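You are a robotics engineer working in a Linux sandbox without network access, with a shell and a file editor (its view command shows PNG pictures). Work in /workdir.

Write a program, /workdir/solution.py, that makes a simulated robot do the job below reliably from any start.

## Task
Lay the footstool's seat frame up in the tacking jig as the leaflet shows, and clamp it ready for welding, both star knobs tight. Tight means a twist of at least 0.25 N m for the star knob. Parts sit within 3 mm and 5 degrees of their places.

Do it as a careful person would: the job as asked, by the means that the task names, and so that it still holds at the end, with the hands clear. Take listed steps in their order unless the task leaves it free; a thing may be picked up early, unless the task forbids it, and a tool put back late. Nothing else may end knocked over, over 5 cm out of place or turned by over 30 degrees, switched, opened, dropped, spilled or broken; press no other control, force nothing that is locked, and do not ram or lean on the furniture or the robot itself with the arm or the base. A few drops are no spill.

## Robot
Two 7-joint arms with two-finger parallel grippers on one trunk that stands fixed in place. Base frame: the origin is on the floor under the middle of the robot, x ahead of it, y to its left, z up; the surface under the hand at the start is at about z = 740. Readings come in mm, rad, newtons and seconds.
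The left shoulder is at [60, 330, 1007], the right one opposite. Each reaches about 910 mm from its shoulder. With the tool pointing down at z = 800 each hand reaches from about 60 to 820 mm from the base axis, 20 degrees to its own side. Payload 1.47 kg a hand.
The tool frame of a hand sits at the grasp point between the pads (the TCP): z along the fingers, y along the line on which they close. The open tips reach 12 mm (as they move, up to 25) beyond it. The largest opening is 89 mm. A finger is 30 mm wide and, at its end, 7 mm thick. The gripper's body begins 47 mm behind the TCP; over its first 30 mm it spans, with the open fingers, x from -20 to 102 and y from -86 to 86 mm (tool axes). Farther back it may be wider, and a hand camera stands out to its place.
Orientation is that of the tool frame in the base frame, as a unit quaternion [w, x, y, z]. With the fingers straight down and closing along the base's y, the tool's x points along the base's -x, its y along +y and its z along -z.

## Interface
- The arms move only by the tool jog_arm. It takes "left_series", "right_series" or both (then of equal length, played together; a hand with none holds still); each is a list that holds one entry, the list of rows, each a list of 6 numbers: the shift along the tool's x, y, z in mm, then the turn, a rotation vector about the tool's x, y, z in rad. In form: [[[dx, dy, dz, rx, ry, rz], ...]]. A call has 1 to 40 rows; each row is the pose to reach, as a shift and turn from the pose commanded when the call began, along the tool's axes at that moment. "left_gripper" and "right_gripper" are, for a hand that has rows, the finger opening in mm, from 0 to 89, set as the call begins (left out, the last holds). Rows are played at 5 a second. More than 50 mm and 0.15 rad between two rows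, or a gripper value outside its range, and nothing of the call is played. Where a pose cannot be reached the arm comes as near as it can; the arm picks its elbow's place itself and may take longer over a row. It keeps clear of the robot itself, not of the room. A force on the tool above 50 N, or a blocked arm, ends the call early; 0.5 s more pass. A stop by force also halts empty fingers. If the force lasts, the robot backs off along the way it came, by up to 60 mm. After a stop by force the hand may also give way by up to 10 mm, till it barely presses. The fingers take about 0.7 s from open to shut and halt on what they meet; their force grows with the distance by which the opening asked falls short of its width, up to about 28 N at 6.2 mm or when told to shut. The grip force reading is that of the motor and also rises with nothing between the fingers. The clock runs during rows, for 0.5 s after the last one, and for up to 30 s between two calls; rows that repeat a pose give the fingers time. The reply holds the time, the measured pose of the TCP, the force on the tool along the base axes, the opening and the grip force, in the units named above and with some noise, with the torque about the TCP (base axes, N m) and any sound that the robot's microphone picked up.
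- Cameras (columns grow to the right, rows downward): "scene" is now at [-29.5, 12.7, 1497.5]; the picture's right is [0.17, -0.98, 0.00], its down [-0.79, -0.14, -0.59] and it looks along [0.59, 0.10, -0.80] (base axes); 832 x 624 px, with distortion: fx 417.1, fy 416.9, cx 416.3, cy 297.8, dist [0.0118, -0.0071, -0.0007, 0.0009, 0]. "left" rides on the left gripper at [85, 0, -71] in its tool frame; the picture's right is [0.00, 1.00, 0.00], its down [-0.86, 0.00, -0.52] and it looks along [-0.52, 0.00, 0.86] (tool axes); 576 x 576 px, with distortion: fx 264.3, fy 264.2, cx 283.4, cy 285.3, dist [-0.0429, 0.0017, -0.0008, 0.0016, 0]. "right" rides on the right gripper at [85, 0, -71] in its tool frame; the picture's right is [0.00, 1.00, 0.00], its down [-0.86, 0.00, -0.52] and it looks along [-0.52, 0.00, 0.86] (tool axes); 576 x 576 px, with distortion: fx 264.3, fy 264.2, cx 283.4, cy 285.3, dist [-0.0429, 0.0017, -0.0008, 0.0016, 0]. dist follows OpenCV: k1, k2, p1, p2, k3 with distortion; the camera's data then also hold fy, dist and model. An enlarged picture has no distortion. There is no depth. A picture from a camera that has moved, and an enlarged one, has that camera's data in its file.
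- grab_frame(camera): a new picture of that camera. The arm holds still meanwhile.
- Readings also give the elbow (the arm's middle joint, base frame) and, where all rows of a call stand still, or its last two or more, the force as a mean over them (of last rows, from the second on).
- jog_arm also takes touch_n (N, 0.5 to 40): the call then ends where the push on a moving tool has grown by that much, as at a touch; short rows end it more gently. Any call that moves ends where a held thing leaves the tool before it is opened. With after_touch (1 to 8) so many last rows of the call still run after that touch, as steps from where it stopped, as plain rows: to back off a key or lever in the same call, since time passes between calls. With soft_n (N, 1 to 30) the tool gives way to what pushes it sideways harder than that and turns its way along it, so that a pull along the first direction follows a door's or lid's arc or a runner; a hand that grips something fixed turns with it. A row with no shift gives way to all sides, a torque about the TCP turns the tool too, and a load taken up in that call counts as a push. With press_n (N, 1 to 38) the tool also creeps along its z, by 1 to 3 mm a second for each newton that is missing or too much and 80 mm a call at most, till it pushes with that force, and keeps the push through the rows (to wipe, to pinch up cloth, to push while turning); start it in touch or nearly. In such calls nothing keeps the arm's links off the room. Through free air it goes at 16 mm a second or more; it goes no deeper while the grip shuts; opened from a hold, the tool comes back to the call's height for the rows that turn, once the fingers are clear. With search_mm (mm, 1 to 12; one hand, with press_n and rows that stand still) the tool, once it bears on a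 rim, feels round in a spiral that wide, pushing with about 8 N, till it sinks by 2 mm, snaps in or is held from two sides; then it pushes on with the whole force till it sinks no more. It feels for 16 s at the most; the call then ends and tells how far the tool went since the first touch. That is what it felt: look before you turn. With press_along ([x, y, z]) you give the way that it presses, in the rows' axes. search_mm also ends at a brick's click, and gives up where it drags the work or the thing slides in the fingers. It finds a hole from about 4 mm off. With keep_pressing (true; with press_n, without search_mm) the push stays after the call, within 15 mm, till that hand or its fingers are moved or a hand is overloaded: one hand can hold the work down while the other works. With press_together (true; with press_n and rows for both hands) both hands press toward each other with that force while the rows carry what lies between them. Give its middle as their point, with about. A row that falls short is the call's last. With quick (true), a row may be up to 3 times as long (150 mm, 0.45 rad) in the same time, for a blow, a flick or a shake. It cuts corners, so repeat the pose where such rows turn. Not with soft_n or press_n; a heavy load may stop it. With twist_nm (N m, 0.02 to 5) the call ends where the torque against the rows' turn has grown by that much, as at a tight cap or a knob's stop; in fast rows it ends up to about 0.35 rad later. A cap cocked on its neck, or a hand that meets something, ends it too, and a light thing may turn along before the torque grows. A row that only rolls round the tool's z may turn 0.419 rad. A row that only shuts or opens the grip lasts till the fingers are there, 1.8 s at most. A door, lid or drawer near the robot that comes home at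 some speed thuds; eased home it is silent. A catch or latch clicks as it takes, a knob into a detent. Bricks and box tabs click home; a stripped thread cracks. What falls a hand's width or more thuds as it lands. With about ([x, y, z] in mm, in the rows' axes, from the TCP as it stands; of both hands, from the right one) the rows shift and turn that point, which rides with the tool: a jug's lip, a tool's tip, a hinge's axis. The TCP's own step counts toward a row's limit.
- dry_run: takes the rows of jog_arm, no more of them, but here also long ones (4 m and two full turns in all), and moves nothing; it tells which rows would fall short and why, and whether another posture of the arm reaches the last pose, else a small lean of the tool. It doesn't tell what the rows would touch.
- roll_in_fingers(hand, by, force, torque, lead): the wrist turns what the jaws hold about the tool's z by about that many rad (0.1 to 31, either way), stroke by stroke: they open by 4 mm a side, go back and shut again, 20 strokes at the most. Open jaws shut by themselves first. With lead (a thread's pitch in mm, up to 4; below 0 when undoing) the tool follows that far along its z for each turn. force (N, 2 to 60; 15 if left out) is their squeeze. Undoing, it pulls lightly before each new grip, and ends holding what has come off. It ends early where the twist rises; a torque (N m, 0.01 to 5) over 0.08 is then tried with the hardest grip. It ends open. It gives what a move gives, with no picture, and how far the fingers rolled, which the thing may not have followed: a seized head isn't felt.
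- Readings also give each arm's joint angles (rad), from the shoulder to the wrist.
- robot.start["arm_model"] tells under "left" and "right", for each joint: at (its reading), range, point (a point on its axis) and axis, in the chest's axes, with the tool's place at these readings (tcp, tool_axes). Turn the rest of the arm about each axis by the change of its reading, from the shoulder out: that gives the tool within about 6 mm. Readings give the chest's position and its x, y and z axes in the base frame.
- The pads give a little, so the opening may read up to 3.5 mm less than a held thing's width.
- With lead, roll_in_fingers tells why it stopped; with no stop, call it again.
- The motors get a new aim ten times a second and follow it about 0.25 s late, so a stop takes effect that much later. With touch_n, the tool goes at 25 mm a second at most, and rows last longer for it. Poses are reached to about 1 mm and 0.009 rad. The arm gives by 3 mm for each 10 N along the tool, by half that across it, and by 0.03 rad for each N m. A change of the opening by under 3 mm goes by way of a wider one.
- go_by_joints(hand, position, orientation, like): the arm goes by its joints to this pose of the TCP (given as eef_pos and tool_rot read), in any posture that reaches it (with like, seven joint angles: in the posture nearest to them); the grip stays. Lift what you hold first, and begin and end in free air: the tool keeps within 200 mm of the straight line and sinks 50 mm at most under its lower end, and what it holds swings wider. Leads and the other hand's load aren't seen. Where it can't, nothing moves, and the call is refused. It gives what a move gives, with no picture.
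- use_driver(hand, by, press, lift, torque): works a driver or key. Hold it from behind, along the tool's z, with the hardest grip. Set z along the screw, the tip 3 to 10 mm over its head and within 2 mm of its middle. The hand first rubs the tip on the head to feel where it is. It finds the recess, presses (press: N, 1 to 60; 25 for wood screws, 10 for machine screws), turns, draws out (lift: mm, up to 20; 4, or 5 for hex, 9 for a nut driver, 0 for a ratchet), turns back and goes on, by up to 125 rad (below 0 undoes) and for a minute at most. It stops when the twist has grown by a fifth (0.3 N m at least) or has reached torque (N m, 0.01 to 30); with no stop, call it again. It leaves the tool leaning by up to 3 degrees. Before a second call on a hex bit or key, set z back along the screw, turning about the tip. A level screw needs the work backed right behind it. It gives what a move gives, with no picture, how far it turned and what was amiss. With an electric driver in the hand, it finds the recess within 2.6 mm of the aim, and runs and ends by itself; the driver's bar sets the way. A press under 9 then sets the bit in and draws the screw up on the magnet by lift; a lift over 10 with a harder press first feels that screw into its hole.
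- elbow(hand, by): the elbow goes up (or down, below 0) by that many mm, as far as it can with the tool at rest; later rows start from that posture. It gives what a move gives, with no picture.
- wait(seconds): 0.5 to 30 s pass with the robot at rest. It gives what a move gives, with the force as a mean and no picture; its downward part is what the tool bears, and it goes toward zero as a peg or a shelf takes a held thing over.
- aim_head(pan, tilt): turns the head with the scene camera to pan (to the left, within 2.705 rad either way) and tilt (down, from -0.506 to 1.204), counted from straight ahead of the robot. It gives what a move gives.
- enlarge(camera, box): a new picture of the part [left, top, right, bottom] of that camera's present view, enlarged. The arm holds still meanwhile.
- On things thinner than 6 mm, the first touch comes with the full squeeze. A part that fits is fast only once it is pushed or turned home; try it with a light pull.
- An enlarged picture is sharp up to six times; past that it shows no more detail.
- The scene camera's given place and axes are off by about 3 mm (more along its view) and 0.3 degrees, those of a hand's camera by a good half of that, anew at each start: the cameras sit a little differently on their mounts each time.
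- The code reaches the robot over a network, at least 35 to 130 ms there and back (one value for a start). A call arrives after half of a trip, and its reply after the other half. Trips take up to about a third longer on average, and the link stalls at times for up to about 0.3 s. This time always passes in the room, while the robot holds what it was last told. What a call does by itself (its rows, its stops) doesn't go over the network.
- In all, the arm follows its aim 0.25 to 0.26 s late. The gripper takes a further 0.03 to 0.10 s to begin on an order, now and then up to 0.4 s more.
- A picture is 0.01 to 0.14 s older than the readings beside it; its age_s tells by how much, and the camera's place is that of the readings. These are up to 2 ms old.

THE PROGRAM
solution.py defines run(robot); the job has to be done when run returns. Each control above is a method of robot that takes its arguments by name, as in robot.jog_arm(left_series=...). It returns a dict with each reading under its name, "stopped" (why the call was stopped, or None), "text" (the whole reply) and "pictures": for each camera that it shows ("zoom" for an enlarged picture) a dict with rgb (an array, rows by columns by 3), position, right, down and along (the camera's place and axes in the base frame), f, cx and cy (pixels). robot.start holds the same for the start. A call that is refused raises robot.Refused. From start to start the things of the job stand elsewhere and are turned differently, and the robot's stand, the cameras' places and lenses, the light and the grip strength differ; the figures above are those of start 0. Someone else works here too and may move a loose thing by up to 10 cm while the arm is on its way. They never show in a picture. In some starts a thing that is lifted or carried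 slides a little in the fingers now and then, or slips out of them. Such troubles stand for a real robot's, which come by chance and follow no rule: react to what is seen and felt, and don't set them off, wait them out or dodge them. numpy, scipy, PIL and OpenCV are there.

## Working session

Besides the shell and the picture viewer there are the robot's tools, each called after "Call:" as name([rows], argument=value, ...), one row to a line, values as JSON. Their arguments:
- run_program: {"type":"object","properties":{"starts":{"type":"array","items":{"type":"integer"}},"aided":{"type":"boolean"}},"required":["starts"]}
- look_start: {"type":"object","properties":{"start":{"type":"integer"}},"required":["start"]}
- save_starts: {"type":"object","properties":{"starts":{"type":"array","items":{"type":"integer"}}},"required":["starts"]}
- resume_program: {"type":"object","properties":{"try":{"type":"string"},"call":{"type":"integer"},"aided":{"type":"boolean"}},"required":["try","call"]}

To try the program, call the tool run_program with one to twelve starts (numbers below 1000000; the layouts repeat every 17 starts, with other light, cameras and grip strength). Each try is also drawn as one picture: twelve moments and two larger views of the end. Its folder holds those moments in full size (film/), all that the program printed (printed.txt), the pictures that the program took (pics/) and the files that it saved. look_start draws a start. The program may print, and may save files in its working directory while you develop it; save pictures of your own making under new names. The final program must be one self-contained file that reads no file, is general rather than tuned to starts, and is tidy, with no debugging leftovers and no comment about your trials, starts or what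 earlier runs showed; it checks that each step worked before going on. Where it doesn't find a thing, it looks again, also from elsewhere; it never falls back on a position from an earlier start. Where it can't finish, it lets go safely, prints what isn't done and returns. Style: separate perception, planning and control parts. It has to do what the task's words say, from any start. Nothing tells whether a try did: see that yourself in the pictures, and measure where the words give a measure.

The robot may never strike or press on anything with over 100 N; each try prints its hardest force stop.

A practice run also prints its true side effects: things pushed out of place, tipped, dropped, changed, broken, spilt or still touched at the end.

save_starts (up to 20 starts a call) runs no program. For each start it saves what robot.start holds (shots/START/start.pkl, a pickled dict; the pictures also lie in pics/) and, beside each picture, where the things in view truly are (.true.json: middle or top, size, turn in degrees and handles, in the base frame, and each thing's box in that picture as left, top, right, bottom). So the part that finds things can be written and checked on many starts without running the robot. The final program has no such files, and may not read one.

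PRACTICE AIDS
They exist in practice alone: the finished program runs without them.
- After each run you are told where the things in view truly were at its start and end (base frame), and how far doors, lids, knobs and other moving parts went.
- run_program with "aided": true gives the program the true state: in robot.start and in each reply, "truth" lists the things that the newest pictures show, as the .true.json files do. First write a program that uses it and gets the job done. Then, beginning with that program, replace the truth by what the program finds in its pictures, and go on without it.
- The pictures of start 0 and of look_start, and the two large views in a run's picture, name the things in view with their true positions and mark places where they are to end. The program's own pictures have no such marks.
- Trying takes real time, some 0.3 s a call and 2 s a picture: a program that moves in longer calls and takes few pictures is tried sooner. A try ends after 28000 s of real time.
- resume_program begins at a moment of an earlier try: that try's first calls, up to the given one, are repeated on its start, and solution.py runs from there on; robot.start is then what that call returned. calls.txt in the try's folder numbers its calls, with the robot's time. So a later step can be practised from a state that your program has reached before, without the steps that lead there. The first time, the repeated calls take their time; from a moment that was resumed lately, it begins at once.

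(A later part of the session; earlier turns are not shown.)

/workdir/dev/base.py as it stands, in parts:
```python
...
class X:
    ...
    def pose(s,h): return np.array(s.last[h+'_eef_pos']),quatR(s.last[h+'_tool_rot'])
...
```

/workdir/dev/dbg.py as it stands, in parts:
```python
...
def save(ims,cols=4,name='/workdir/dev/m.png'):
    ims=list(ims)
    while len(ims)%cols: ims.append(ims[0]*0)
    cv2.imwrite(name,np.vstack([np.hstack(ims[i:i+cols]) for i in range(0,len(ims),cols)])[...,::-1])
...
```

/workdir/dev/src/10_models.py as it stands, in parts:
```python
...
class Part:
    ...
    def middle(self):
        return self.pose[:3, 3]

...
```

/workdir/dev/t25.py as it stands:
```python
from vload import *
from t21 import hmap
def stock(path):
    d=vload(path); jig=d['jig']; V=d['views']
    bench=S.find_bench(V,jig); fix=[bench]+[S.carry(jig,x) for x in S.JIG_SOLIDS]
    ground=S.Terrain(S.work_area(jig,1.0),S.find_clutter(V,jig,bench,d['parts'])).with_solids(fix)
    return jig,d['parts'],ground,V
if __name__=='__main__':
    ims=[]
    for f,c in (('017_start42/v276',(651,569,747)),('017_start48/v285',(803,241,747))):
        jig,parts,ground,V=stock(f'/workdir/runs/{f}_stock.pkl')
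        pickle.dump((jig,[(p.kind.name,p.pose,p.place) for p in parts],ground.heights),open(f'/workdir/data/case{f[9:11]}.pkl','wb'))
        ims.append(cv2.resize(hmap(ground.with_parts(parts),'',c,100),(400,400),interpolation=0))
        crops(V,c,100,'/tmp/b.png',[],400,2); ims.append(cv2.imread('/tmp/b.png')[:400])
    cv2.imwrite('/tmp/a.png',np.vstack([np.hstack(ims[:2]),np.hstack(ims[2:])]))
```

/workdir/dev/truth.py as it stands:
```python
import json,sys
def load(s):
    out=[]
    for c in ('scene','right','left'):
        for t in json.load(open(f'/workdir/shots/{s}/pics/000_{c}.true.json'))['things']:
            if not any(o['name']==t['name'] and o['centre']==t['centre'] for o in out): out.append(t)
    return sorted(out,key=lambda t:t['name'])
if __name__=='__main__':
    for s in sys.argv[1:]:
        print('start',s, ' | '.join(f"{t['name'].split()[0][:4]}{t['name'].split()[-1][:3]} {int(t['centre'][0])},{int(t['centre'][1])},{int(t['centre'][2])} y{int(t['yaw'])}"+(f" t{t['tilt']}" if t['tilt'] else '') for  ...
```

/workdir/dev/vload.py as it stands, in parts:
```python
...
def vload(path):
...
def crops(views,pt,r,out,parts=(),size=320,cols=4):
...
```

```bash
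cd /workdir && python3 - <<'E'
from PIL import Image
ims=[Image.open(f'runs/023_start112/{n}') for n in ['d546_loose.jpg','d548_loose.jpg','d556_hand.jpg','d562_loose.jpg']]
print([i.size for i in ims])
W=max(i.size[0] for i in ims); H=sum(i.size[1] for i in ims)
o=Image.new('RGB',(W,H)); y=0
for i in ims: o.paste(i,(0,y)); y+=i.size[1]
o.save('/tmp/a.png'); print(o.size)
E
cat dev/vload.py; ls runs/023_start112/pics | tail -30
```

```text
[(400, 400), (1200, 400), (800, 400), (800, 400)]
(1200, 1600)
from dbg import *
import pickle,cv2,numpy as np
K={k.name:k for k in S.LEAFLET_ORDER}
def vload(path):
    d=pickle.load(open(path,'rb')); cams={}
    for n,c in d['cams'].items():
        cams[n]=S.Camera(); cams[n].__dict__.update(c)
    vs=[]
    for p in d['views']:
        p=dict(p); p['rgb']=cv2.imdecode(p['rgb'],1); v=S.View(p,cams[p['name']],p['tool'],p['blockers']); v.name=p['name']; vs.append(v)
    d['views']=vs; d['parts']=[S.Part(K[n],p,1.0,pl) for n,p,pl in d['parts']]
    return d
def crops(views,pt,r,out,parts=(),size=320,cols=4):
    ims=[]
    for v in views:
        c=v.project(np.asarray(pt,float)); sc=v.pixels_per_mm(np.asarray(pt,float))
        if (c<0).any() or (c>v.size).any(): continue
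        w=2*r*sc; k=size/w; o=c-w/2
        im=cv2.warpAffine(np.clip(v.colour*1.3,0,255).astype(np.uint8),np.array([[k,0,-k*o[0]],[0,k,-k*o[1]]]),(size,size),flags=cv2.INTER_CUBIC)
        for p in parts:
            for q in (v.project(S.outline(v,p,2.0)[0])-o)*k: cv2.circle(im,tuple(np.round(q).astype(int)),0,(0,255,0),-1)
        cv2.putText(im,f'{v.name} {sc:.1f}',(3,14),0,.5,(255,255,0),1); ims.append(im)
    while len(ims)%cols: ims.append(np.zeros_like(ims[0]))
    cv2.imwrite(out,np.vstack([np.hstack(ims[i:i+cols]) for i in range(0,len(ims),cols)])[...,::-1])
754_zoom.json
754_zoom.png
756_zoom.json
756_zoom.png
758_zoom.json
758_zoom.png
762_zoom.json
762_zoom.png
763_zoom.json
763_zoom.png
765_zoom.json
765_zoom.png
767_zoom.json
767_zoom.png
769_zoom.json
769_zoom.png
771_zoom.json
771_zoom.png
773_zoom.json
773_zoom.png
776_zoom.json
776_zoom.png
778_zoom.json
778_zoom.png
780_zoom.json
780_zoom.png
782_zoom.json
782_zoom.png
784_zoom.json
784_zoom.png
```

View /tmp/a.png

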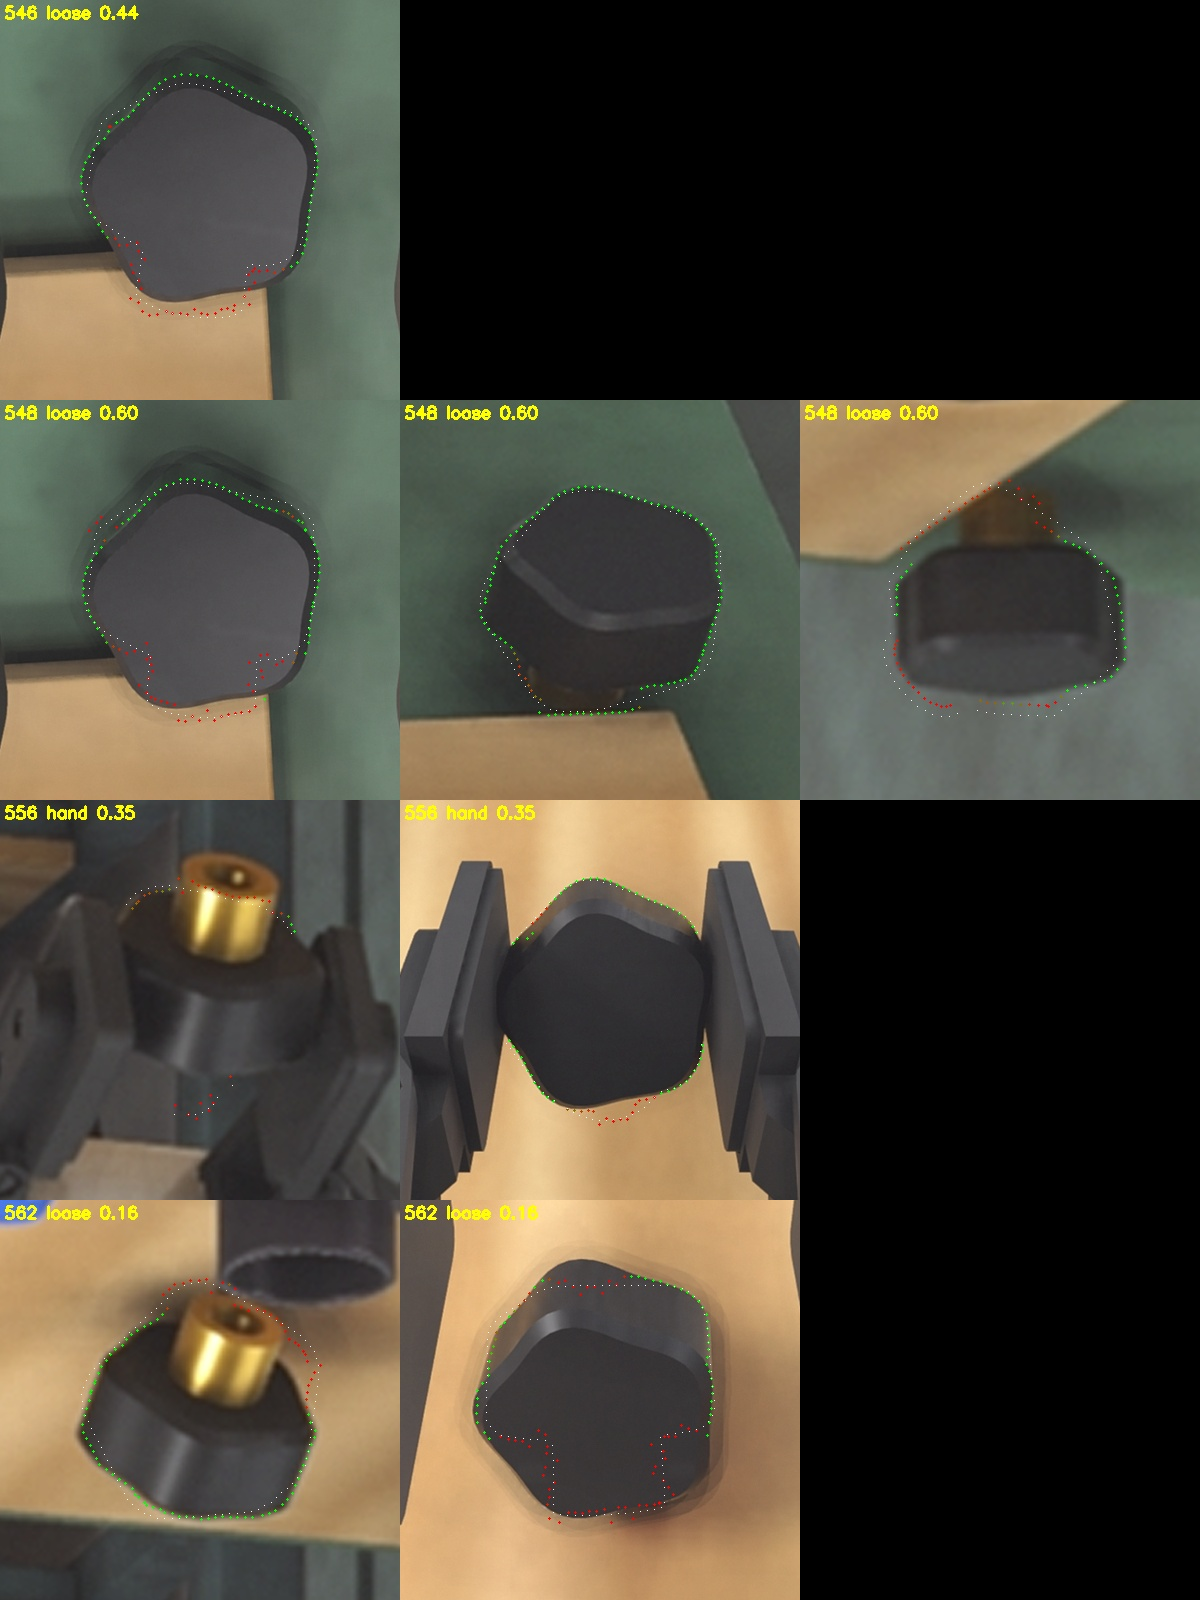

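```bash
cd /workdir && cat dev/src/30_parts.py; head -24 runs/023_start112/log.txt | cut -c1-160
```

```text
# =============================================================================
# Perception: parts
# =============================================================================

GOOD_MATCH, FAIR_MATCH, FAINT_MATCH = 0.65, 0.45, 0.3
CONTRASTS = np.array([[0.33, 0.33, 0.33], [1.0, 0, -1.0], [-1.6, 3.2, -1.6]], np.float32)


def outline(view, part, spacing):
    """Points along a part's outline in a view: where they are, outward normals, and their piece."""
    hulls, found = [], []
    for index, (solid, _) in enumerate(part.kind.looks):
        solid = carry(part.pose, solid)
        pixels = view.project(solid)
        first = cv2.convexHull(pixels.astype(np.float32), returnPoints=False)[:, 0]
        second = np.roll(first, -1)
        sides = pixels[second] - pixels[first]
        lengths = np.linalg.norm(sides, axis=1)
        ends = np.cumsum(lengths)
        along = np.arange(spacing / 2, ends[-1], spacing)
        side = np.searchsorted(ends, along)
        share = ((ends[side] - along) / lengths[side])[:, None]
        normals = unit(sides)[:, ::-1] * (1, -1)
        hulls.append((normals, np.sum(normals * pixels[first], axis=1)))
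        found.append((share * solid[first[side]] + (1 - share) * solid[second[side]],
                      normals[side], np.full(len(side), index)))
    points, normals, pieces = map(np.concatenate, zip(*found))
    pixels, keep = view.project(points), np.ones(len(points), bool)
    for index, (faces, offsets) in enumerate(hulls):
        keep &= (pieces == index) | ((pixels @ faces.T - offsets).max(1) > 1.5)
    if part.kind.face:      # a face's long edges count only where no side shows beyond them
        beyond = (view.project(part.solids[0]) @ normals.T).max(0) - np.sum(normals * pixels, axis=1)
        at_end = np.abs((points - part.middle) @ part.pose[:3, 0]) > part.kind.half[0] - 0.1
        keep &= at_end | (beyond < 2.5 * view.pixels_per_mm(part.middle))
    return points[keep], normals[keep], pieces[keep]


@dataclass
class Edges:
    """The edges that one view shows near a part's outline."""
    points: np.ndarray      # on the model
    planes: np.ndarray      # normals of the planes through the eye and the outline
    gaps: np.ndarray        # from the model out to the edge, in mm
    strength: np.ndarray    # how much they look like the part's edges
    hollow: np.ndarray      # where the part's colour is missing inside the outline
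    noise: float            # in mm


def find_edges(view, part, reach, terrain=None):
    """Look across the outline, so many mm each way, for where the part's colour ends; or None."""
    scale = view.pixels_per_mm(part.middle)
    corners = view.project(carry(part.pose, part.kind.corners))
    if (not 0.3 < scale < 25 or np.ptp(corners, axis=0).max() > 2e4
            or (corners.max(0) < 0).any() or (corners.min(0) > view.size).any()):
        return None
    points, normals, pieces = outline(view, part, max(2.0, (2.5 if part.kind.is_rod else 1.2) * scale))
    if not len(points):
        return None
    stride = max(0.5, reach * scale / 24)
    margin = int(np.ceil(max(2.0, 0.7 * scale) / stride))
    count = int(np.ceil(max(reach * scale, 1.5) / stride))
    offsets = np.arange(-count - margin, count + margin + 1) * stride
    pixels = view.project(points)[:, None] + normals[:, None] * offsets[:, None]
    free = sample(view.free, pixels) > 0
    seen = free[:, count:count + 2 * margin + 1].all(1)
    if terrain is not None:
        seen &= ~terrain.hides(points, view.eye)
    if seen.sum() < 3:
        return None
    points, normals, pieces, pixels, free = (a[seen] for a in (points, normals, pieces, pixels, free))
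    colours = sample(view.smooth, pixels)
    likeness, colours = sort_colours(colours), colours @ CONTRASTS.T
    like = np.choose(pieces[:, None], [likeness[colour] for _, colour in part.kind.looks])
    glare = likeness["steel"]
    inner, outer = slice(0, -2 * margin), slice(2 * margin, None)
    slope = np.linalg.norm(np.gradient(colours, axis=1), axis=2)[:, margin:-margin] / stride
    contrast = np.linalg.norm(colours[:, outer] - colours[:, inner], axis=2) \
        / (colours[:, outer, 0] + colours[:, inner, 0] + 20)
    fitness = np.clip(0.1 + like[:, inner] - 0.75 * like[:, outer], 0, 1) * ramp(contrast, 0, 0.25)
    score = np.sqrt(slope) * fitness * (free[:, inner] & free[:, outer])
    score *= 1 - 0.3 * np.linspace(-1, 1, score.shape[1]) ** 2
    rows, best = np.arange(len(points)), score.argmax(1).clip(1, score.shape[1] - 2)
    before, top, after = (slope[rows, best + step] for step in (-1, 0, 1))
    nudge = np.clip((after - before) / 2 / np.maximum(2 * top - before - after, 1e-3), -1, 1)
    local = (points - view.eye) @ view.pose[:3, :3]
    planes = np.c_[normals, -np.sum(normals * local[:, :2], axis=1) / local[:, 2]]
    gaps = (best + nudge - count) * stride * local[:, 2] / view.focal / np.linalg.norm(planes, axis=1)
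    return Edges(points, unit(planes) @ view.pose[:3, :3].T, gaps, ramp(fitness[rows, best], 0.05, 0.4),
                 (np.maximum(like, glare)[:, :count + margin].max(1) < 0.15) & (pieces == 0),
                 0.15 + 0.4 / scale + (0.25 if view.tool is None else 0))


def displaced(part, motion):
    """A part shifted, and turned about its middle, by a motion of six numbers."""
    change = shift(part.middle + motion[:3]) @ turn(motion[3:]) @ shift(-part.middle)
    return replace(part, pose=change @ part.pose)


def fit_part(part, views, slack, reaches, axes, terrain):
    """The part moved so that its outlines lie on the edges in the views.

    slack tells how freely it may shift along and turn about the given axes.
    """
    basis = np.kron(np.eye(2), axes[:3, :3]) * np.asarray(slack, float)
    state, fitted = np.zeros(6), replace(part)
    for reach in reaches:
        found = [edges for view in views if (edges := find_edges(view, fitted, reach, terrain))]
        if not found:
            return replace(part, match=0.0)
        points, planes, gaps, strength = (np.concatenate([getattr(edges, name) for edges in found])
                                          for name in ("points", "planes", "gaps", "strength"))
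        noise = np.concatenate([np.full(len(edges.gaps), edges.noise) for edges in found])
        slopes = np.c_[planes, np.cross(points - fitted.middle, planes)] @ basis
        step = np.zeros(6)
        for tolerance in (reach, reach / 2, reach / 4, reach / 6):
            weights = strength / (4 * noise ** 2) \
                / (1 + ((gaps - slopes @ step) / (tolerance + noise)) ** 2) ** 2
            step = np.linalg.solve(slopes.T * weights @ slopes + np.eye(6),
                                   slopes.T @ (weights * gaps) - state)
        state += step
        fitted = displaced(part, basis @ state)
    fitted.match = rate_match(fitted, found, gaps - slopes @ step)
    return fitted


def rate_match(part, found, misfits):
    """How well the edges bear a part out.  Of many views, the worst is taken to be blocked."""
    votes = [edges.strength * ramp(np.abs(misfit) - edges.noise, 1.3, 0.4) - 1.5 * edges.hollow
             for edges, misfit in zip(found, np.split(misfits, np.cumsum([len(e.gaps) for e in found])))]
    order = np.argsort([vote.mean() for vote in votes])[len(found) > 2:]
    votes = np.concatenate([votes[index] for index in order])
    ends = np.abs(np.vstack([found[index].planes for index in order]) @ part.pose[:3, 0]) > 0.3
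    if part.kind.is_rod and ends.any():
        return float(0.6 * votes.mean() + 0.4 * votes[ends].mean())
    return float(votes.mean())


def best_match(parts):
    return max(parts, key=lambda part: part.match)


def colour_slice(views, grid, z, colour):
    """Where on a level all views agree that they see a colour."""
    seen = [view.level(view.free, grid, z) for view in views]
    votes = sum(view.level(view.likeness(colour), grid, z) * mask for view, mask in zip(views, seen))
    count = sum(seen)
    return (votes / np.maximum(count, 1)).astype(np.float32) ** 2 * (count >= min(2, len(views)))


def guess_parts(kind, attitude, views, grid, floor_z, allowed, count):
    """Rough poses of parts of one kind that rest in some attitude on a level."""
    (solid, colour), rest = kind.looks[0], ATTITUDES[attitude]
    z = floor_z - carry(rest, kind.corners)[:, 2].min()
    evidence = colour_slice(views, grid, z + carry(rest, solid)[:, 2].mean(), colour)
    if (evidence * allowed).max() < 0.3:
        return []
    radius = grid.step * np.ceil((np.linalg.norm(kind.half) + 12) / grid.step)
    patch = Grid((-radius, -radius), (radius, radius), grid.step)
    if kind.is_rod:
        yaws = np.arange(0, np.pi, 8 / kind.half[0])
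    else:
        yaws = np.arange(0, np.pi, np.pi / 12) if attitude == LYING else np.zeros(1)
    centred = carry(rest, solid - solid.mean(0))
    best, best_yaw = np.zeros(grid.shape, np.float32), np.zeros(grid.shape)
    for yaw in yaws:
        inside = patch.footprint(carry(turn(yaw * Z), centred))
        around = grow(inside, 10 / grid.step) - grow(inside, 3 / grid.step)
        score = cv2.filter2D(evidence, -1, inside / inside.sum() - around / around.sum(),
                             borderType=cv2.BORDER_CONSTANT) * allowed
        best_yaw[score > best] = yaw
        best = np.maximum(best, score)
    guesses = []
    while len(guesses) < count and best.max() > 0.2:
        cell = np.unravel_index(best.argmax(), best.shape)
        middle = np.r_[grid.place(cell), z]
        if attitude == LYING:
            turns = [0] if kind.reversible else [0, np.pi]
        else:
            turns = np.arange(3) * 2 * np.pi / 15 if kind is KNOB else [0]
        poses = [turn((best_yaw[cell] + extra) * Z) @ rest for extra in turns]
        guesses.append([Part(kind, shift(middle - carry(pose, solid.mean(0)) * (1, 1, 0)) @ pose)
                        for pose in poses])
        best[grow(grid.footprint(guesses[-1][0].solids[0]), 4 / grid.step) > 0] = 0
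    return guesses


def level_axes(part):
    """Upright axes with y across the part."""
    return turn(heading(part.resting_frame[:3, 0]) * Z)


def shows_yaw(part):
    return part.kind.repeats <= 5 or part.attitude == LYING


def shows_roll(part):
    return part.kind is KNOB and part.attitude == LYING


def rate_way_up(knob, views):
    """How well the views agree that a standing knob has its brass boss on top, or underneath."""
    top = knob.middle + circle(6.5, KNOB.half[2])[None]
    brass = [view.sample(view.likeness("brass"), top).mean() for view in views
             if view.sample(view.free, top).all()]
    share = ramp(np.median(brass), 0.1, 0.6) if brass else 0.0
    return share if knob.attitude == INVERTED else 1 - share


def fit_from(part, motions, views, slack, reaches, axes, terrain):
    """The best of several fits, which start from a part displaced along and about some axes."""
    starts = (displaced(part, np.kron(np.eye(2), axes[:3, :3]) @ motion) for motion in motions)
    return best_match(fit_part(start, views, slack, reaches, axes, terrain) for start in starts)


def settle(part, views, terrain):
    """Fit a part that lies about: flat, or aslant if something props it up and that suits the views."""
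    kind, axes = part.kind, level_axes(part)
    yaw = 0.2 if shows_yaw(part) else 1e-3
    rise, roll, spins = (0.7, 0.3, (0, -0.42, 0.42)) if shows_roll(part) else (0.05, 1e-3, (0,))
    slack, motions = (5, 5, rise, roll, 1e-3, yaw), [(0, 0, 0, angle, 0, 0) for angle in spins]
    best = flat = fit_from(part, motions, views, slack, (6, 4, 2.5, 1.5), axes, terrain)
    if kind is KNOB and part.attitude != LYING:
        flat.match *= 0.5 + 0.5 * rate_way_up(flat, views)
    if kind.is_rod and 0.25 < flat.match < 0.75:      # it may have caught on the edge of a shadow
        motions = [(0, aside, 0, 0, 0, 0) for aside in (0, -3.5, 3.5, -7, 7)]
        best = best_match([flat, fit_from(part, motions, views, slack, (3, 2.5, 2, 1.5), axes, terrain)])
    propped = np.ptp(terrain.at(carry(flat.pose, skin([kind.corners], 8.0)), 3)) > 3
    if 0.2 < flat.match < 0.93 and propped and (kind.is_rod or part.attitude == LYING):
        pitches = [0] if kind.is_rod or flat.match > 0.75 else [0, -0.5, 0.5]
        motions = [(0, 0, 8 * abs(pitch), 0, pitch, 0) for pitch in pitches]
        aslant = fit_from(flat, motions, views, (5, 5, 4, roll, 0.15, yaw), (6, 4, 3, 2, 1.5), axes, terrain)
        if aslant.match > best.match + 0.06:
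            return aslant
    return best


@functools.cache
def filling(kind):
    """Points on and in a part."""
    solid = kind.pieces[0][0]
    return skin([solid, (solid + solid.mean(0)) / 2], 4.0)


def overlap(a, b):
    """Whether two parts would take up the same room."""
    if np.linalg.norm(a.middle - b.middle) > np.linalg.norm(a.kind.half) + np.linalg.norm(b.kind.half):
        return False
    faces = ConvexHull(b.solids[0]).equations
    return (carry(a.pose, filling(a.kind)) @ faces[:, :3].T + faces[:, 3]).max(1).min() < -3.5


def find_parts(wanted, views, bare, grid, known=(), convincing=lambda part: part.match > GOOD_MATCH):
    """Search a grid for parts besides the known ones; wanted tells how many of each kind at the most."""
    levels = [BENCH_Z, BOARD_Z, PLATE_Z]
    if known:       # a part that was dropped may rest on the stops or on other parts
        levels += [BOARD_Z + 20, PLATE_Z + STOP_HEIGHT, PLATE_Z + 20, PLATE_Z + 32]
    found = []
    for kind in sorted(wanted, key=lambda kind: -kind.half[0]):
        terrain = bare.with_parts([*known, *found])
        ground = terrain.at(grid.points(0.0))
        candidates = []
        for floor_z in levels:
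            borne = (np.abs(ground - floor_z) < 3).astype(np.uint8)
            reach = kind.half[0] / 2 if known and kind.is_rod else 8
            allowed = grow(borne, reach / grid.step) * (ground < floor_z + 11)
            for attitude in kind.attitudes:
                for variants in guess_parts(kind, attitude, views, grid, floor_z, allowed, wanted[kind] + 5):
                    candidates.append(best_match(settle(guess, views, terrain) for guess in variants))
        for part in sorted(candidates, key=lambda part: -part.match):
            if (convincing(part) and not any(overlap(part, other) for other in [*known, *found])
                    and sum(other.kind is kind for other in found) < wanted[kind]):
                found.append(part)
    return found


def relocate(part, views, terrain):
    """Fit anew a part that is taken to rest where it was last seen."""
    yaw = 0.01 if part.kind.is_rod else 0.1 if shows_yaw(part) else 1e-3
    rise, roll = (0.3, 0.2) if shows_roll(part) else (0.05, 1e-3)
    return fit_part(part, views, (1.0, 1.0, rise, roll, 1e-3, yaw), (4, 2.5, 1.5), level_axes(part), terrain)


def locate_in_hand(part, tool, views, terrain):
    """Fit a held part; it may have slid or pitched between the pads, and a knob may have spun."""
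    across = tool[:3, 1]
    forward = unit(np.cross(across, part.pose[:3, 2]))
    axes = np.column_stack([forward, across, np.cross(forward, across)])
    spun = 0.15 if part.kind is KNOB else 0.002
    firm = fit_part(part, views, (0.3, 0.1, 0.3, 0.002, 0.005, spun), (2, 1.5), axes, terrain)
    offsets = [(0, 0), (0, -9), (0, -18), (12, -4), (-12, -4), (24, 0), (-24, 0), (0, 9)]
    slips = [shift(axes[:, ::2] @ offset) for offset in offsets]
    pitch_step, pitch_doubt = (0.12, 0.4) if part.kind.is_rod else (0.22, 0.15)
    if firm.match < 0.6:
        pad = carry(tool, (0, 0, tip_reach(part.kind.width) - 8))
        for step in np.outer(np.arange(1, 8), (1, -1)).ravel():
            slips += [shift(forward * (12 * step + 24 * np.sign(step)))] * part.kind.is_rod
            slips += [shift(pad) @ turn(pitch_step * step * across) @ shift(-pad)]
    best, to_beat = firm, firm.match + 0.1
    for slip in slips:
        if to_beat < 1:
            slid = fit_part(replace(part, pose=slip @ part.pose), views, (3, 0.1, 3, 0.002, 0.1, spun),
                            (8, 5, 3, 2, 1.5), axes, terrain)
            merit = slid.match - np.dot((0.002, pitch_doubt), misplacement(slid, part.pose))
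            if merit > to_beat:
                best, to_beat = slid, merit + 0.05
        to_beat = max(to_beat, 0.45)
    return best


def locate_in_jig(part, views, terrain):
    """Fit a part that should sit in its place; it may be a little off or askew."""
    yaw = 1e-3 if part.kind.repeats > 5 else 0.3 if part.kind is KNOB else 0.03
    along = 0.05 if part.kind is SHORT_TUBE else 1      # its ends do not show against the long tubes
    return fit_part(part, views, (along, 1, 1, 0.01, 0.01, yaw), (4, 2.5, 1.5), level_axes(part), terrain)


def locate_on_stud(knob, views, terrain):
    """Fit a knob that may stand anywhere on the thread above its place."""
    guesses = [replace(knob, pose=shift(rise * Z) @ knob.pose) for rise in (0, 4, 8, 12)]
    return best_match(locate_in_jig(guess, views, terrain) for guess in guesses)


def misplacement(part, goal):
    """How far a part is from a pose, in mm and in rad, whichever way round it lies."""
    offset = np.linalg.norm(part.middle - goal[:3, 3])
    axes = (0, 2) if part.kind.is_rod else (2,)
    angles = [angle_between(part.pose[:3, axis], goal[:3, axis]) for axis in axes]
    return offset, max(min(angle, np.pi - angle) if part.kind.reversible else angle for angle in angles)
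[46 83] STOCK 19 placed 0 jig [690.12, -10.14, 765.92] real 169
[58 140] MOVE stop pin upright [487.0, 441.0, 762.0] > 1 left c0.2 lean 0/0 open 24.0
[61 153]   loose m1.00 d [-0.1, -0.3, -0.0] deg [0.0, 0.0, 0.0]
[64 158]   grip 14.1 28.2 F [0.1, -0.3, -0.4]
[64 158]   inward [104.0, -60.0, 32.0]
[68 169]   hand m0.79 d [0.0, 0.0, 0.1] deg [-0.0, 0.0, 0.0]
[72 177]   feel False err [0.0, -0.4, 1.2] 8N
[76 180]   seat m1.00 d [0.4, -0.3, -0.1] deg [-0.1, -0.6, -0.0]
[76 180] MOVE stop pin upright [707.0, 353.0, 772.0] > 0 left c0.3 lean 10/10 open 24.0
[78 186]   loose m0.98 d [0.3, 0.1, -0.0] deg [0.0, 0.0, 0.0]
[83 194]   grip 14.2 28.2 F [-0.4, -0.3, 0.8]
[87 200]   hand m0.95 d [-0.2, 0.1, 0.0] deg [-0.0, 0.0, -0.0]
[91 208]   feel False err [0.3, 0.3, 1.7] 8N
[95 211]   seat m1.00 d [0.7, 0.1, -0.1] deg [-0.1, -0.2, 0.0]
[95 211] MOVE stop pin upright [578.0, 327.0, 772.0] > 3 left c0.9 lean 30/30 open 24.0
[97 218]   loose m0.96 d [-0.1, -0.0, -0.0] deg [0.0, -0.0, 0.0]
[100 223]   grip 14.1 27.8 F [-0.7, 0.3, 0.1]
[105 236]   hand m0.73 d [-0.1, -0.0, 0.5] deg [0.0, -0.0, -0.0]
[109 244]   feel False err [0.1, -0.0, 1.4] 8N
[113 248]   seat m1.00 d [0.7, -0.3, -0.4] deg [-0.1, -0.1, -0.0]
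[113 248] MOVE stop pin upright [469.0, 293.0, 762.0] > 2 right c0.9 lean 30/30 open 24.0
[116 260]   loose m0.94 d [-0.2, -0.2, -0.0] deg [0.0, -0.0, 0.0]
[119 265]   grip 14.4 27.8 F [0.0, -0.4, -0.3]
[119 265]   inward [104.0, -60.0, 21.0]
```

```bash
cd /workdir && cat dev/src/10_models.py dev/src/00_head.py
```

```text
# =============================================================================
# Models
# =============================================================================
# The jig's frame lies in the middle of the plate's top, with y along its long side.

BENCH_Z = 740.0
BOARD_Z = 750.0
PLATE_Z = 766.0
PLATE = np.array([115.0, 160.0, 16.0])      # half depth, half length, thickness
HOLES = np.array([(x, y, 0.0) for x, y in mirrored(97.5, 110)])
RING_RADIUS = 9.4
PEGS = mirrored(57, 107)
STUDS = [(0, -78), (0, 78)]
STUD_TOP = 46.0
STOP_HEIGHT = 10.0
LEAFLET_SLOPE = 1.9     # of a leaflet on its stand
STOPS = [(sorted((sx * x0, sx * x1)), sorted((sy * y0, sy * y1)))
         for x0, x1, y0, y1 in [(44, 60, 8, 16), (44, 60, 29, 37), (44, 60, 53, 61),
                                (57.5, 69.5, 62, 86), (68, 92, 140.5, 152.5),
                                (26, 44, 140.5, 152.5), (26, 40, 109, 119.5)]
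         for sx, sy in mirrored(1, 1)]

# Solids are convex, and given by their corners.  The plate and a pin rack sit on one board.
PLATE_SOLID = box_corners(-PLATE, PLATE * (1, 1, 0))
STOP_SOLIDS = [box_corners((xs[0], ys[0], 0), (xs[1], ys[1], STOP_HEIGHT)) for xs, ys in STOPS]
BOARD_SOLID = box_corners((-200, -430, -26), (130, 430, -16))
RACK_SOLID = box_corners((-174, 371, -16), (4, 399, -4))
JIG_SOLIDS = [BOARD_SOLID, RACK_SOLID, PLATE_SOLID, *STOP_SOLIDS,
              *[lathe((10.4, 0), (10.4, 12), (7.5, 17)) + (x, y, 0) for x, y in PEGS],
              *[lathe((4, 0), (4, STUD_TOP), count=12) + (x, y, 0) for x, y in STUDS]]

UPRIGHT, LYING, INVERTED = "upright", "lying", "inverted"
ATTITUDES = {UPRIGHT: np.eye(4), LYING: turn(np.pi / 2 * Y), INVERTED: turn(np.pi * X)}


@dataclass(frozen=True, eq=False)
class Kind:
    """A kind of part.  Its frame lies in its middle, z up as it sits in the jig, x along a rod."""
    name: str
    pieces: list        # (solid, colour); the first piece is the one to grip
    width: float        # across the jaws
    places: list        # its poses in the jig's frame
    repeats: int        # how often its shape repeats round z
    attitudes: tuple    # how it can come to rest
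    reversible: bool    # whether it may go in upside down
    face: tuple = None  # (solid, colour) to look for, where the sides mirror what is round them

    @property
    def is_rod(self):
        return self.repeats == 2

    @property
    def looks(self):
        return [self.face] if self.face else self.pieces

    @property
    def corners(self):
        return np.vstack([solid for solid, _ in self.pieces])

    @property
    def half(self):
        return self.corners.max(0)


def rod(name, size, chamfer, colour, places, yaw=0.0, face=None):
    halves = np.array(size) / 2 - chamfer * np.array([Y, Z])
    solid = np.unique(np.vstack([box_corners(-half, half) for half in halves]), axis=0)
    return Kind(name, [(solid, colour)], size[1],
                [shift(place) @ turn(yaw * Z) for place in places], 2, (UPRIGHT,), True, face)


def star(*profile):
    """A five-lobed solid of revolution, with a flank toward +x."""
    corners = lathe(*profile, count=40)
    corners[:, :2] -= 1.5 * np.cos(5 * heading(corners))[:, None] * unit(corners[:, :2])
    return corners


PIN = Kind("stop pin", [(lathe((7, -14), (7, 18.5), (4.75, 22)), "blue"),
                        (lathe((2.5, -22), (4, -19.5), (4, -14), count=16), "chrome")],
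           14.0, [shift(hole + 14 * Z) for hole in HOLES], 24, (UPRIGHT, LYING), False)
LONG_TUBE = rod("long tube", (280, 20, 20), 1.4, "dark", [(-80, 0, 10), (80, 0, 10)], np.pi / 2)
SHORT_TUBE = rod("short tube", (139, 20, 20), 1.4, "dark", [(0, -130, 10), (0, 130, 10)])
THIN_TUBE = rod("thin tube", (139, 15, 15), 1.2, "steel", [(0, y, 7.5) for y in (-45, 0, 45)],
                face=(box_corners((-69.5, -6.7, 6.9), (69.5, 6.7, 7.1)), "steel"))
SOCKET = Kind("leg socket", [(lathe((12.5, -21), (12.5, 21)), "dark")],
              25.0, [shift((x, y, 21)) for x, y in mirrored(56.5, 106.5)], 24, (UPRIGHT, LYING), True)
BAR = rod("clamp bar", (184, 20, 12), 0.0, "red", [(x, y, 26) for x, y in STUDS])
KNOB = Kind("star knob", [(star((16.5, -3), (18.5, -1), (18.5, 13), (16.5, 15)), "dark"),
                          (lathe((8.75, -15), (8.75, -3)), "brass")],
            37.8, [shift((x, y, 47)) for x, y in STUDS], 5, (UPRIGHT, LYING, INVERTED), False)
LEAFLET_ORDER = (PIN, LONG_TUBE, SHORT_TUBE, THIN_TUBE, SOCKET, BAR, KNOB)
THREAD_PITCH = 1.25


@dataclass(eq=False)
class Part:
    kind: Kind
    pose: np.ndarray
    match: float = 0.0      # how well the pictures bore it out, from 0 to 1
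    place: int = None       # which of its kind's places it sits in

    @property
    def middle(self):
        return self.pose[:3, 3]

    @property
    def solids(self):
        return [carry(self.pose, solid) for solid, _ in self.kind.pieces]

    @property
    def attitude(self):
        if abs(self.pose[2, 2]) < 0.7:
            return LYING
        return UPRIGHT if self.pose[2, 2] > 0 or self.kind.reversible else INVERTED

    @property
    def resting_frame(self):
        """A frame in its middle with z upward, and with x along it if it lies."""
        if self.attitude != LYING:
            return self.pose if self.pose[2, 2] > 0 else self.pose @ ATTITUDES[INVERTED]
        axis = self.pose[:3, 2]
        return shift(self.middle) @ turn(heading(axis) * Z) @ turn(-np.arcsin(axis[2]) * Y)


# The robot.  A tool pose with no lean and no yaw has its camera toward +x.
SIDES = {"left": 1, "right": -1}
SHOULDERS = {side: np.array([60.0, 330.0 * sign, 1007.0]) for side, sign in SIDES.items()}
DOWNWARD = np.diag([1.0, -1.0, -1.0, 1.0])
HAND_CAMERA = shift((85, 0, -71)) @ turn(-0.5434 * Y) @ turn(np.pi / 2 * Z)
MAX_OPENING = 89.0
PAD_HALF_WIDTH = 16.0


def tip_reach(opening):
    """How far the fingertips stand beyond the TCP; they swing on links."""
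    return -28.4 + np.sqrt(53.6 ** 2 - (opening / 2 - 9.5) ** 2)


def finger_solids(opening):
    """Pad, bracket and links of both fingers as convex solids in the tool frame."""
    inner, tip = opening / 2, tip_reach(opening)

    def slab(half_width, *outline):
        return np.array([(x, inner + y, tip + z) for x in (-half_width, half_width)
                         for y, z in outline], float)

    finger = [slab(PAD_HALF_WIDTH, (0, 0), (6.5, 0), (6.5, -41), (0, -41)),
              slab(8.5, (6, -6), (12.5, -7), (12.5, -45), (6, -45)),
              slab(14, (2, -40), (15, -40), (15, -72), (2, -72)),
              slab(9, (12, -44), (28, -56), (49, -68), (44, -85), (12, -72))]
    return finger + [solid * (1, -1, 1) for solid in finger]


HAND_SOLIDS = [
    np.vstack([box_corners((-21, -53, -46), (32, 53, -46)),
               box_corners((-38, -53, -150), (38, 53, -150))]),     # body
    lathe((55, -150), (55, -290), count=12),                        # flange and wrist
    box_corners((-58, -30, -122), (-30, 30, -82)),                  # box on its back
    np.array([(x, y, z) for y in (-14, 14)
              for x, z in ((73, -78), (95, -65), (111, -86), (87, -101))], float),   # camera
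    np.array([(x, y, z) for y in (-7, 7)
              for x, z in ((30, -135), (30, -120), (85, -88), (85, -102))], float)]  # its stalk
"""Lay the footstool's seat frame up in the tacking jig and clamp it.

The leaflet's order is kept: stop pins, long tubes, short tubes, thin tubes,
leg sockets, clamp bars, star knobs.  The file has five parts: models (shapes
of the parts, the jig and the robot), perception, planning, control and the job.
Lengths are in mm, angles in rad; a pose is a 4 x 4 matrix in the base frame.
"""
import contextlib
import copy
import functools
import itertools
from dataclasses import dataclass, replace

import cv2
import numpy as np
from scipy.optimize import least_squares, linear_sum_assignment
from scipy.spatial import ConvexHull
from scipy.spatial.transform import Rotation

# =============================================================================
# Geometry
# =============================================================================

X, Y, Z = np.eye(3)


def unit(v):
    return v / np.maximum(np.linalg.norm(v, axis=-1, keepdims=True), 1e-9)


def wrap(angle):
    return (angle + np.pi) % (2 * np.pi) - np.pi


def shift(vector):
    """The pose (or stack of poses) that shifts by a vector."""
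    vector = np.asarray(vector, float)
    pose = np.tile(np.eye(4), vector.shape[:-1] + (1, 1))
    pose[..., :3, 3] = vector
    return pose


def turn(vector):
    """The pose (or stack of poses) that turns by a rotation vector."""
    vector = np.asarray(vector, float)
    pose = np.tile(np.eye(4), vector.shape[:-1] + (1, 1))
    matrices = Rotation.from_rotvec(vector.reshape(-1, 3)).as_matrix()
    pose[..., :3, :3] = matrices.reshape(vector.shape[:-1] + (3, 3))
    return pose


def spin(axis, angles):
    """Turns about one axis by one angle or by many."""
    return turn(np.multiply.outer(angles, axis))


def inverse(pose):
    return np.linalg.inv(pose)


def carry(pose, points):
    """Points given in the frame of a pose (or of each of a stack), in the outer frame."""
    moved = np.asarray(points, float) @ np.swapaxes(pose[..., :3, :3], -1, -2)
    return moved + (pose[..., None, :3, 3] if pose.ndim > 2 else pose[:3, 3])


def rotation_vector(pose):
    return Rotation.from_matrix(pose[..., :3, :3]).as_rotvec()


def heading(vector):
    return np.arctan2(vector[..., 1], vector[..., 0])


def angle_between(a, b):
    return np.arccos(np.clip(np.sum(unit(a) * unit(b), axis=-1), -1, 1))


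def box_corners(low, high):
    return np.array(list(itertools.product(*zip(low, high))), float)


def circle(radius, z=0.0, count=24):
    angles = np.linspace(0, 2 * np.pi, count, endpoint=False)
    return np.c_[radius * np.cos(angles), radius * np.sin(angles), np.full(count, z)]


def lathe(*profile, count=24):
    """The corners of a solid of revolution, from (radius, height) pairs."""
    return np.vstack([circle(radius, z, count) for radius, z in profile])


def skin(solids, spacing):
    """Points spread over the faces of convex solids."""
    points = list(solids)
    for corners in solids:
        for triangle in corners[ConvexHull(corners).simplices]:
            count = int(np.linalg.norm(triangle - np.roll(triangle, 1, 0), axis=1).max() * 2 / spacing) + 1
            a, b = np.triu_indices(count + 1)
            points.append(np.c_[a, b - a, count - b] @ triangle / count)
    points = np.vstack(points)
    return points[np.unique(np.round(points / spacing), axis=0, return_index=True)[1]]


def mirrored(x, y):
    return [(sx * x, sy * y) for sx in (-1, 1) for sy in (-1, 1)]
```

```bash
cd /workdir && cat dev/t31.py dev/t38.py; cd dev && python3 - <<'E'
from vload import *
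for n in ['046','167','310','439','592']:
    d=vload(f'../runs/023_start112/v{n}_stock.pkl')
    print(n,[(p.middle.round(1).tolist(),p.pose[:3,2].round(2).tolist()) for p in d['parts'] if p.kind is S.KNOB], d.keys())
d=vload('../runs/023_start112/v046_stock.pkl')
crops(d['views'],(836,-430,760),45,'/tmp/a.png',[p for p in d['parts'] if p.kind is S.KNOB and p.middle[1]<0],size=300)
d=vload('../runs/023_start112/v592_stock.pkl')
crops(d['views'],(700,-78,775),55,'/tmp/b.png',[p for p in d['parts'] if p.kind is S.KNOB and p.place is None],size=300)
E
python3 truth.py 10 | grep -i -E "knob|jig|sock"
```

```text
from t25 import *
import glob
def stock2(path):
    d=vload(path); jig=d['jig']; V=d['views']; P=d['parts']
    bench=S.find_bench(V,jig); fix=[bench]+[S.carry(jig,x) for x in S.JIG_SOLIDS]
    cl=S.find_clutter(V,jig,bench,P); lf=S.find_leaflets(V,jig,P,cl)
    return jig,P,[S.Terrain(S.work_area(jig,1.0),h).with_solids(fix) for h in (np.maximum(cl,lf),np.where(lf>0,lf,S.trimmed(cl)))],lf,V
def one(f):
    jig,parts,G,ap,V=stock2(f)
    a=cv2.applyColorMap(np.clip((G[1].with_parts(parts).heights-730)*1.1,0,255).astype(np.uint8),cv2.COLORMAP_TURBO)[::-1,::-1].copy()
    e=cv2.Canny((G[0].heights>770).astype(np.uint8)*255,10,20)[::-1,::-1]; a[e>0]=255
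    a=cv2.resize(a[:400,:1100],None,fx=.36,fy=.36,interpolation=cv2.INTER_AREA); cv2.putText(a,f[-22:-10],(3,14),0,.5,(255,255,255),1); return a
if __name__=='__main__':
  from multiprocessing import Pool
  F=[]
  for d in sorted(glob.glob('/workdir/runs/017_*')+glob.glob('/workdir/runs/020_*')):
    s=sorted(glob.glob(d+'/*stock.pkl')); F.append(s[min(1,len(s)-1)])
  ims=Pool(4).map(one,F)
  while len(ims)%4: ims.append(ims[0]*0)
  cv2.imwrite('/tmp/a.png',np.vstack([np.hstack(ims[i:i+4]) for i in range(0,len(ims),4)]))
from vload import *
import glob,time,re
from multiprocessing import Pool
def one(dn):
    job=S.Job(None); out=[]
    log=open(dn+'/log.txt').read()
    for f in sorted(glob.glob(dn+'/*stock.pkl')):
        d=vload(f); job.jig=d['jig']; job.parts=d['parts']; old=list(job.parts); t=time.time()
        n=int(f[-13:-10]); job.tight={p.place for p in old if p.kind is S.KNOB and p.place is not None} if log.split(f'[{n} ')[0].count('torque asked')==2 else set()
        job.take_stock(d['views'])
        was=re.search(rf'\[{n} \d+\] STOCK (\d+) placed (\d+)',log).groups()
        now=(str(len(job.parts)),str(sum(p.place is not None for p in job.parts)))
        new=[f"{p.kind.name} {p.middle.round().astype(int)} {p.attitude[:2]} {p.match:.2f}" for p in job.parts if p.place is None and (p.match<.66 or old and not any(o.kind is p.kind and np.linalg.norm(o.middle-p.middle)<2 for o in old))]
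        if was!=now or now[0]!='19' or any(float(x[-4:])<.7 for x in new) or time.time()-t>25: out.append(f'{f[14:-10]} {was} {now} {time.time()-t:.0f}s {new}')
    return out
if __name__=='__main__':
    for o in Pool(2).imap(one,sorted(glob.glob(sys.argv[1]))):
        for l in o: print(l,flush=True)
046 [] dict_keys(['views', 'cams', 'jig', 'parts'])
167 [([568.1, 452.2, 757.9], [-0.04, 1.0, -0.02]), ([835.9, -431.1, 761.9], [0.74, 0.13, -0.66])] dict_keys(['views', 'cams', 'jig', 'parts'])
310 [([568.2, 451.9, 758.2], [-0.06, 1.0, -0.02]), ([835.9, -430.6, 761.9], [0.75, 0.03, -0.66])] dict_keys(['views', 'cams', 'jig', 'parts'])
439 [([568.1, 452.0, 758.4], [-0.05, 1.0, -0.02]), ([835.7, -430.5, 761.9], [0.75, 0.04, -0.66])] dict_keys(['views', 'cams', 'jig', 'parts'])
592 [([690.1, -88.1, 812.9], [0.0, 0.0, 1.0]), ([680.2, -310.1, 767.6], [0.03, 1.0, 0.0])] dict_keys(['views', 'cams', 'jig', 'parts'])
```

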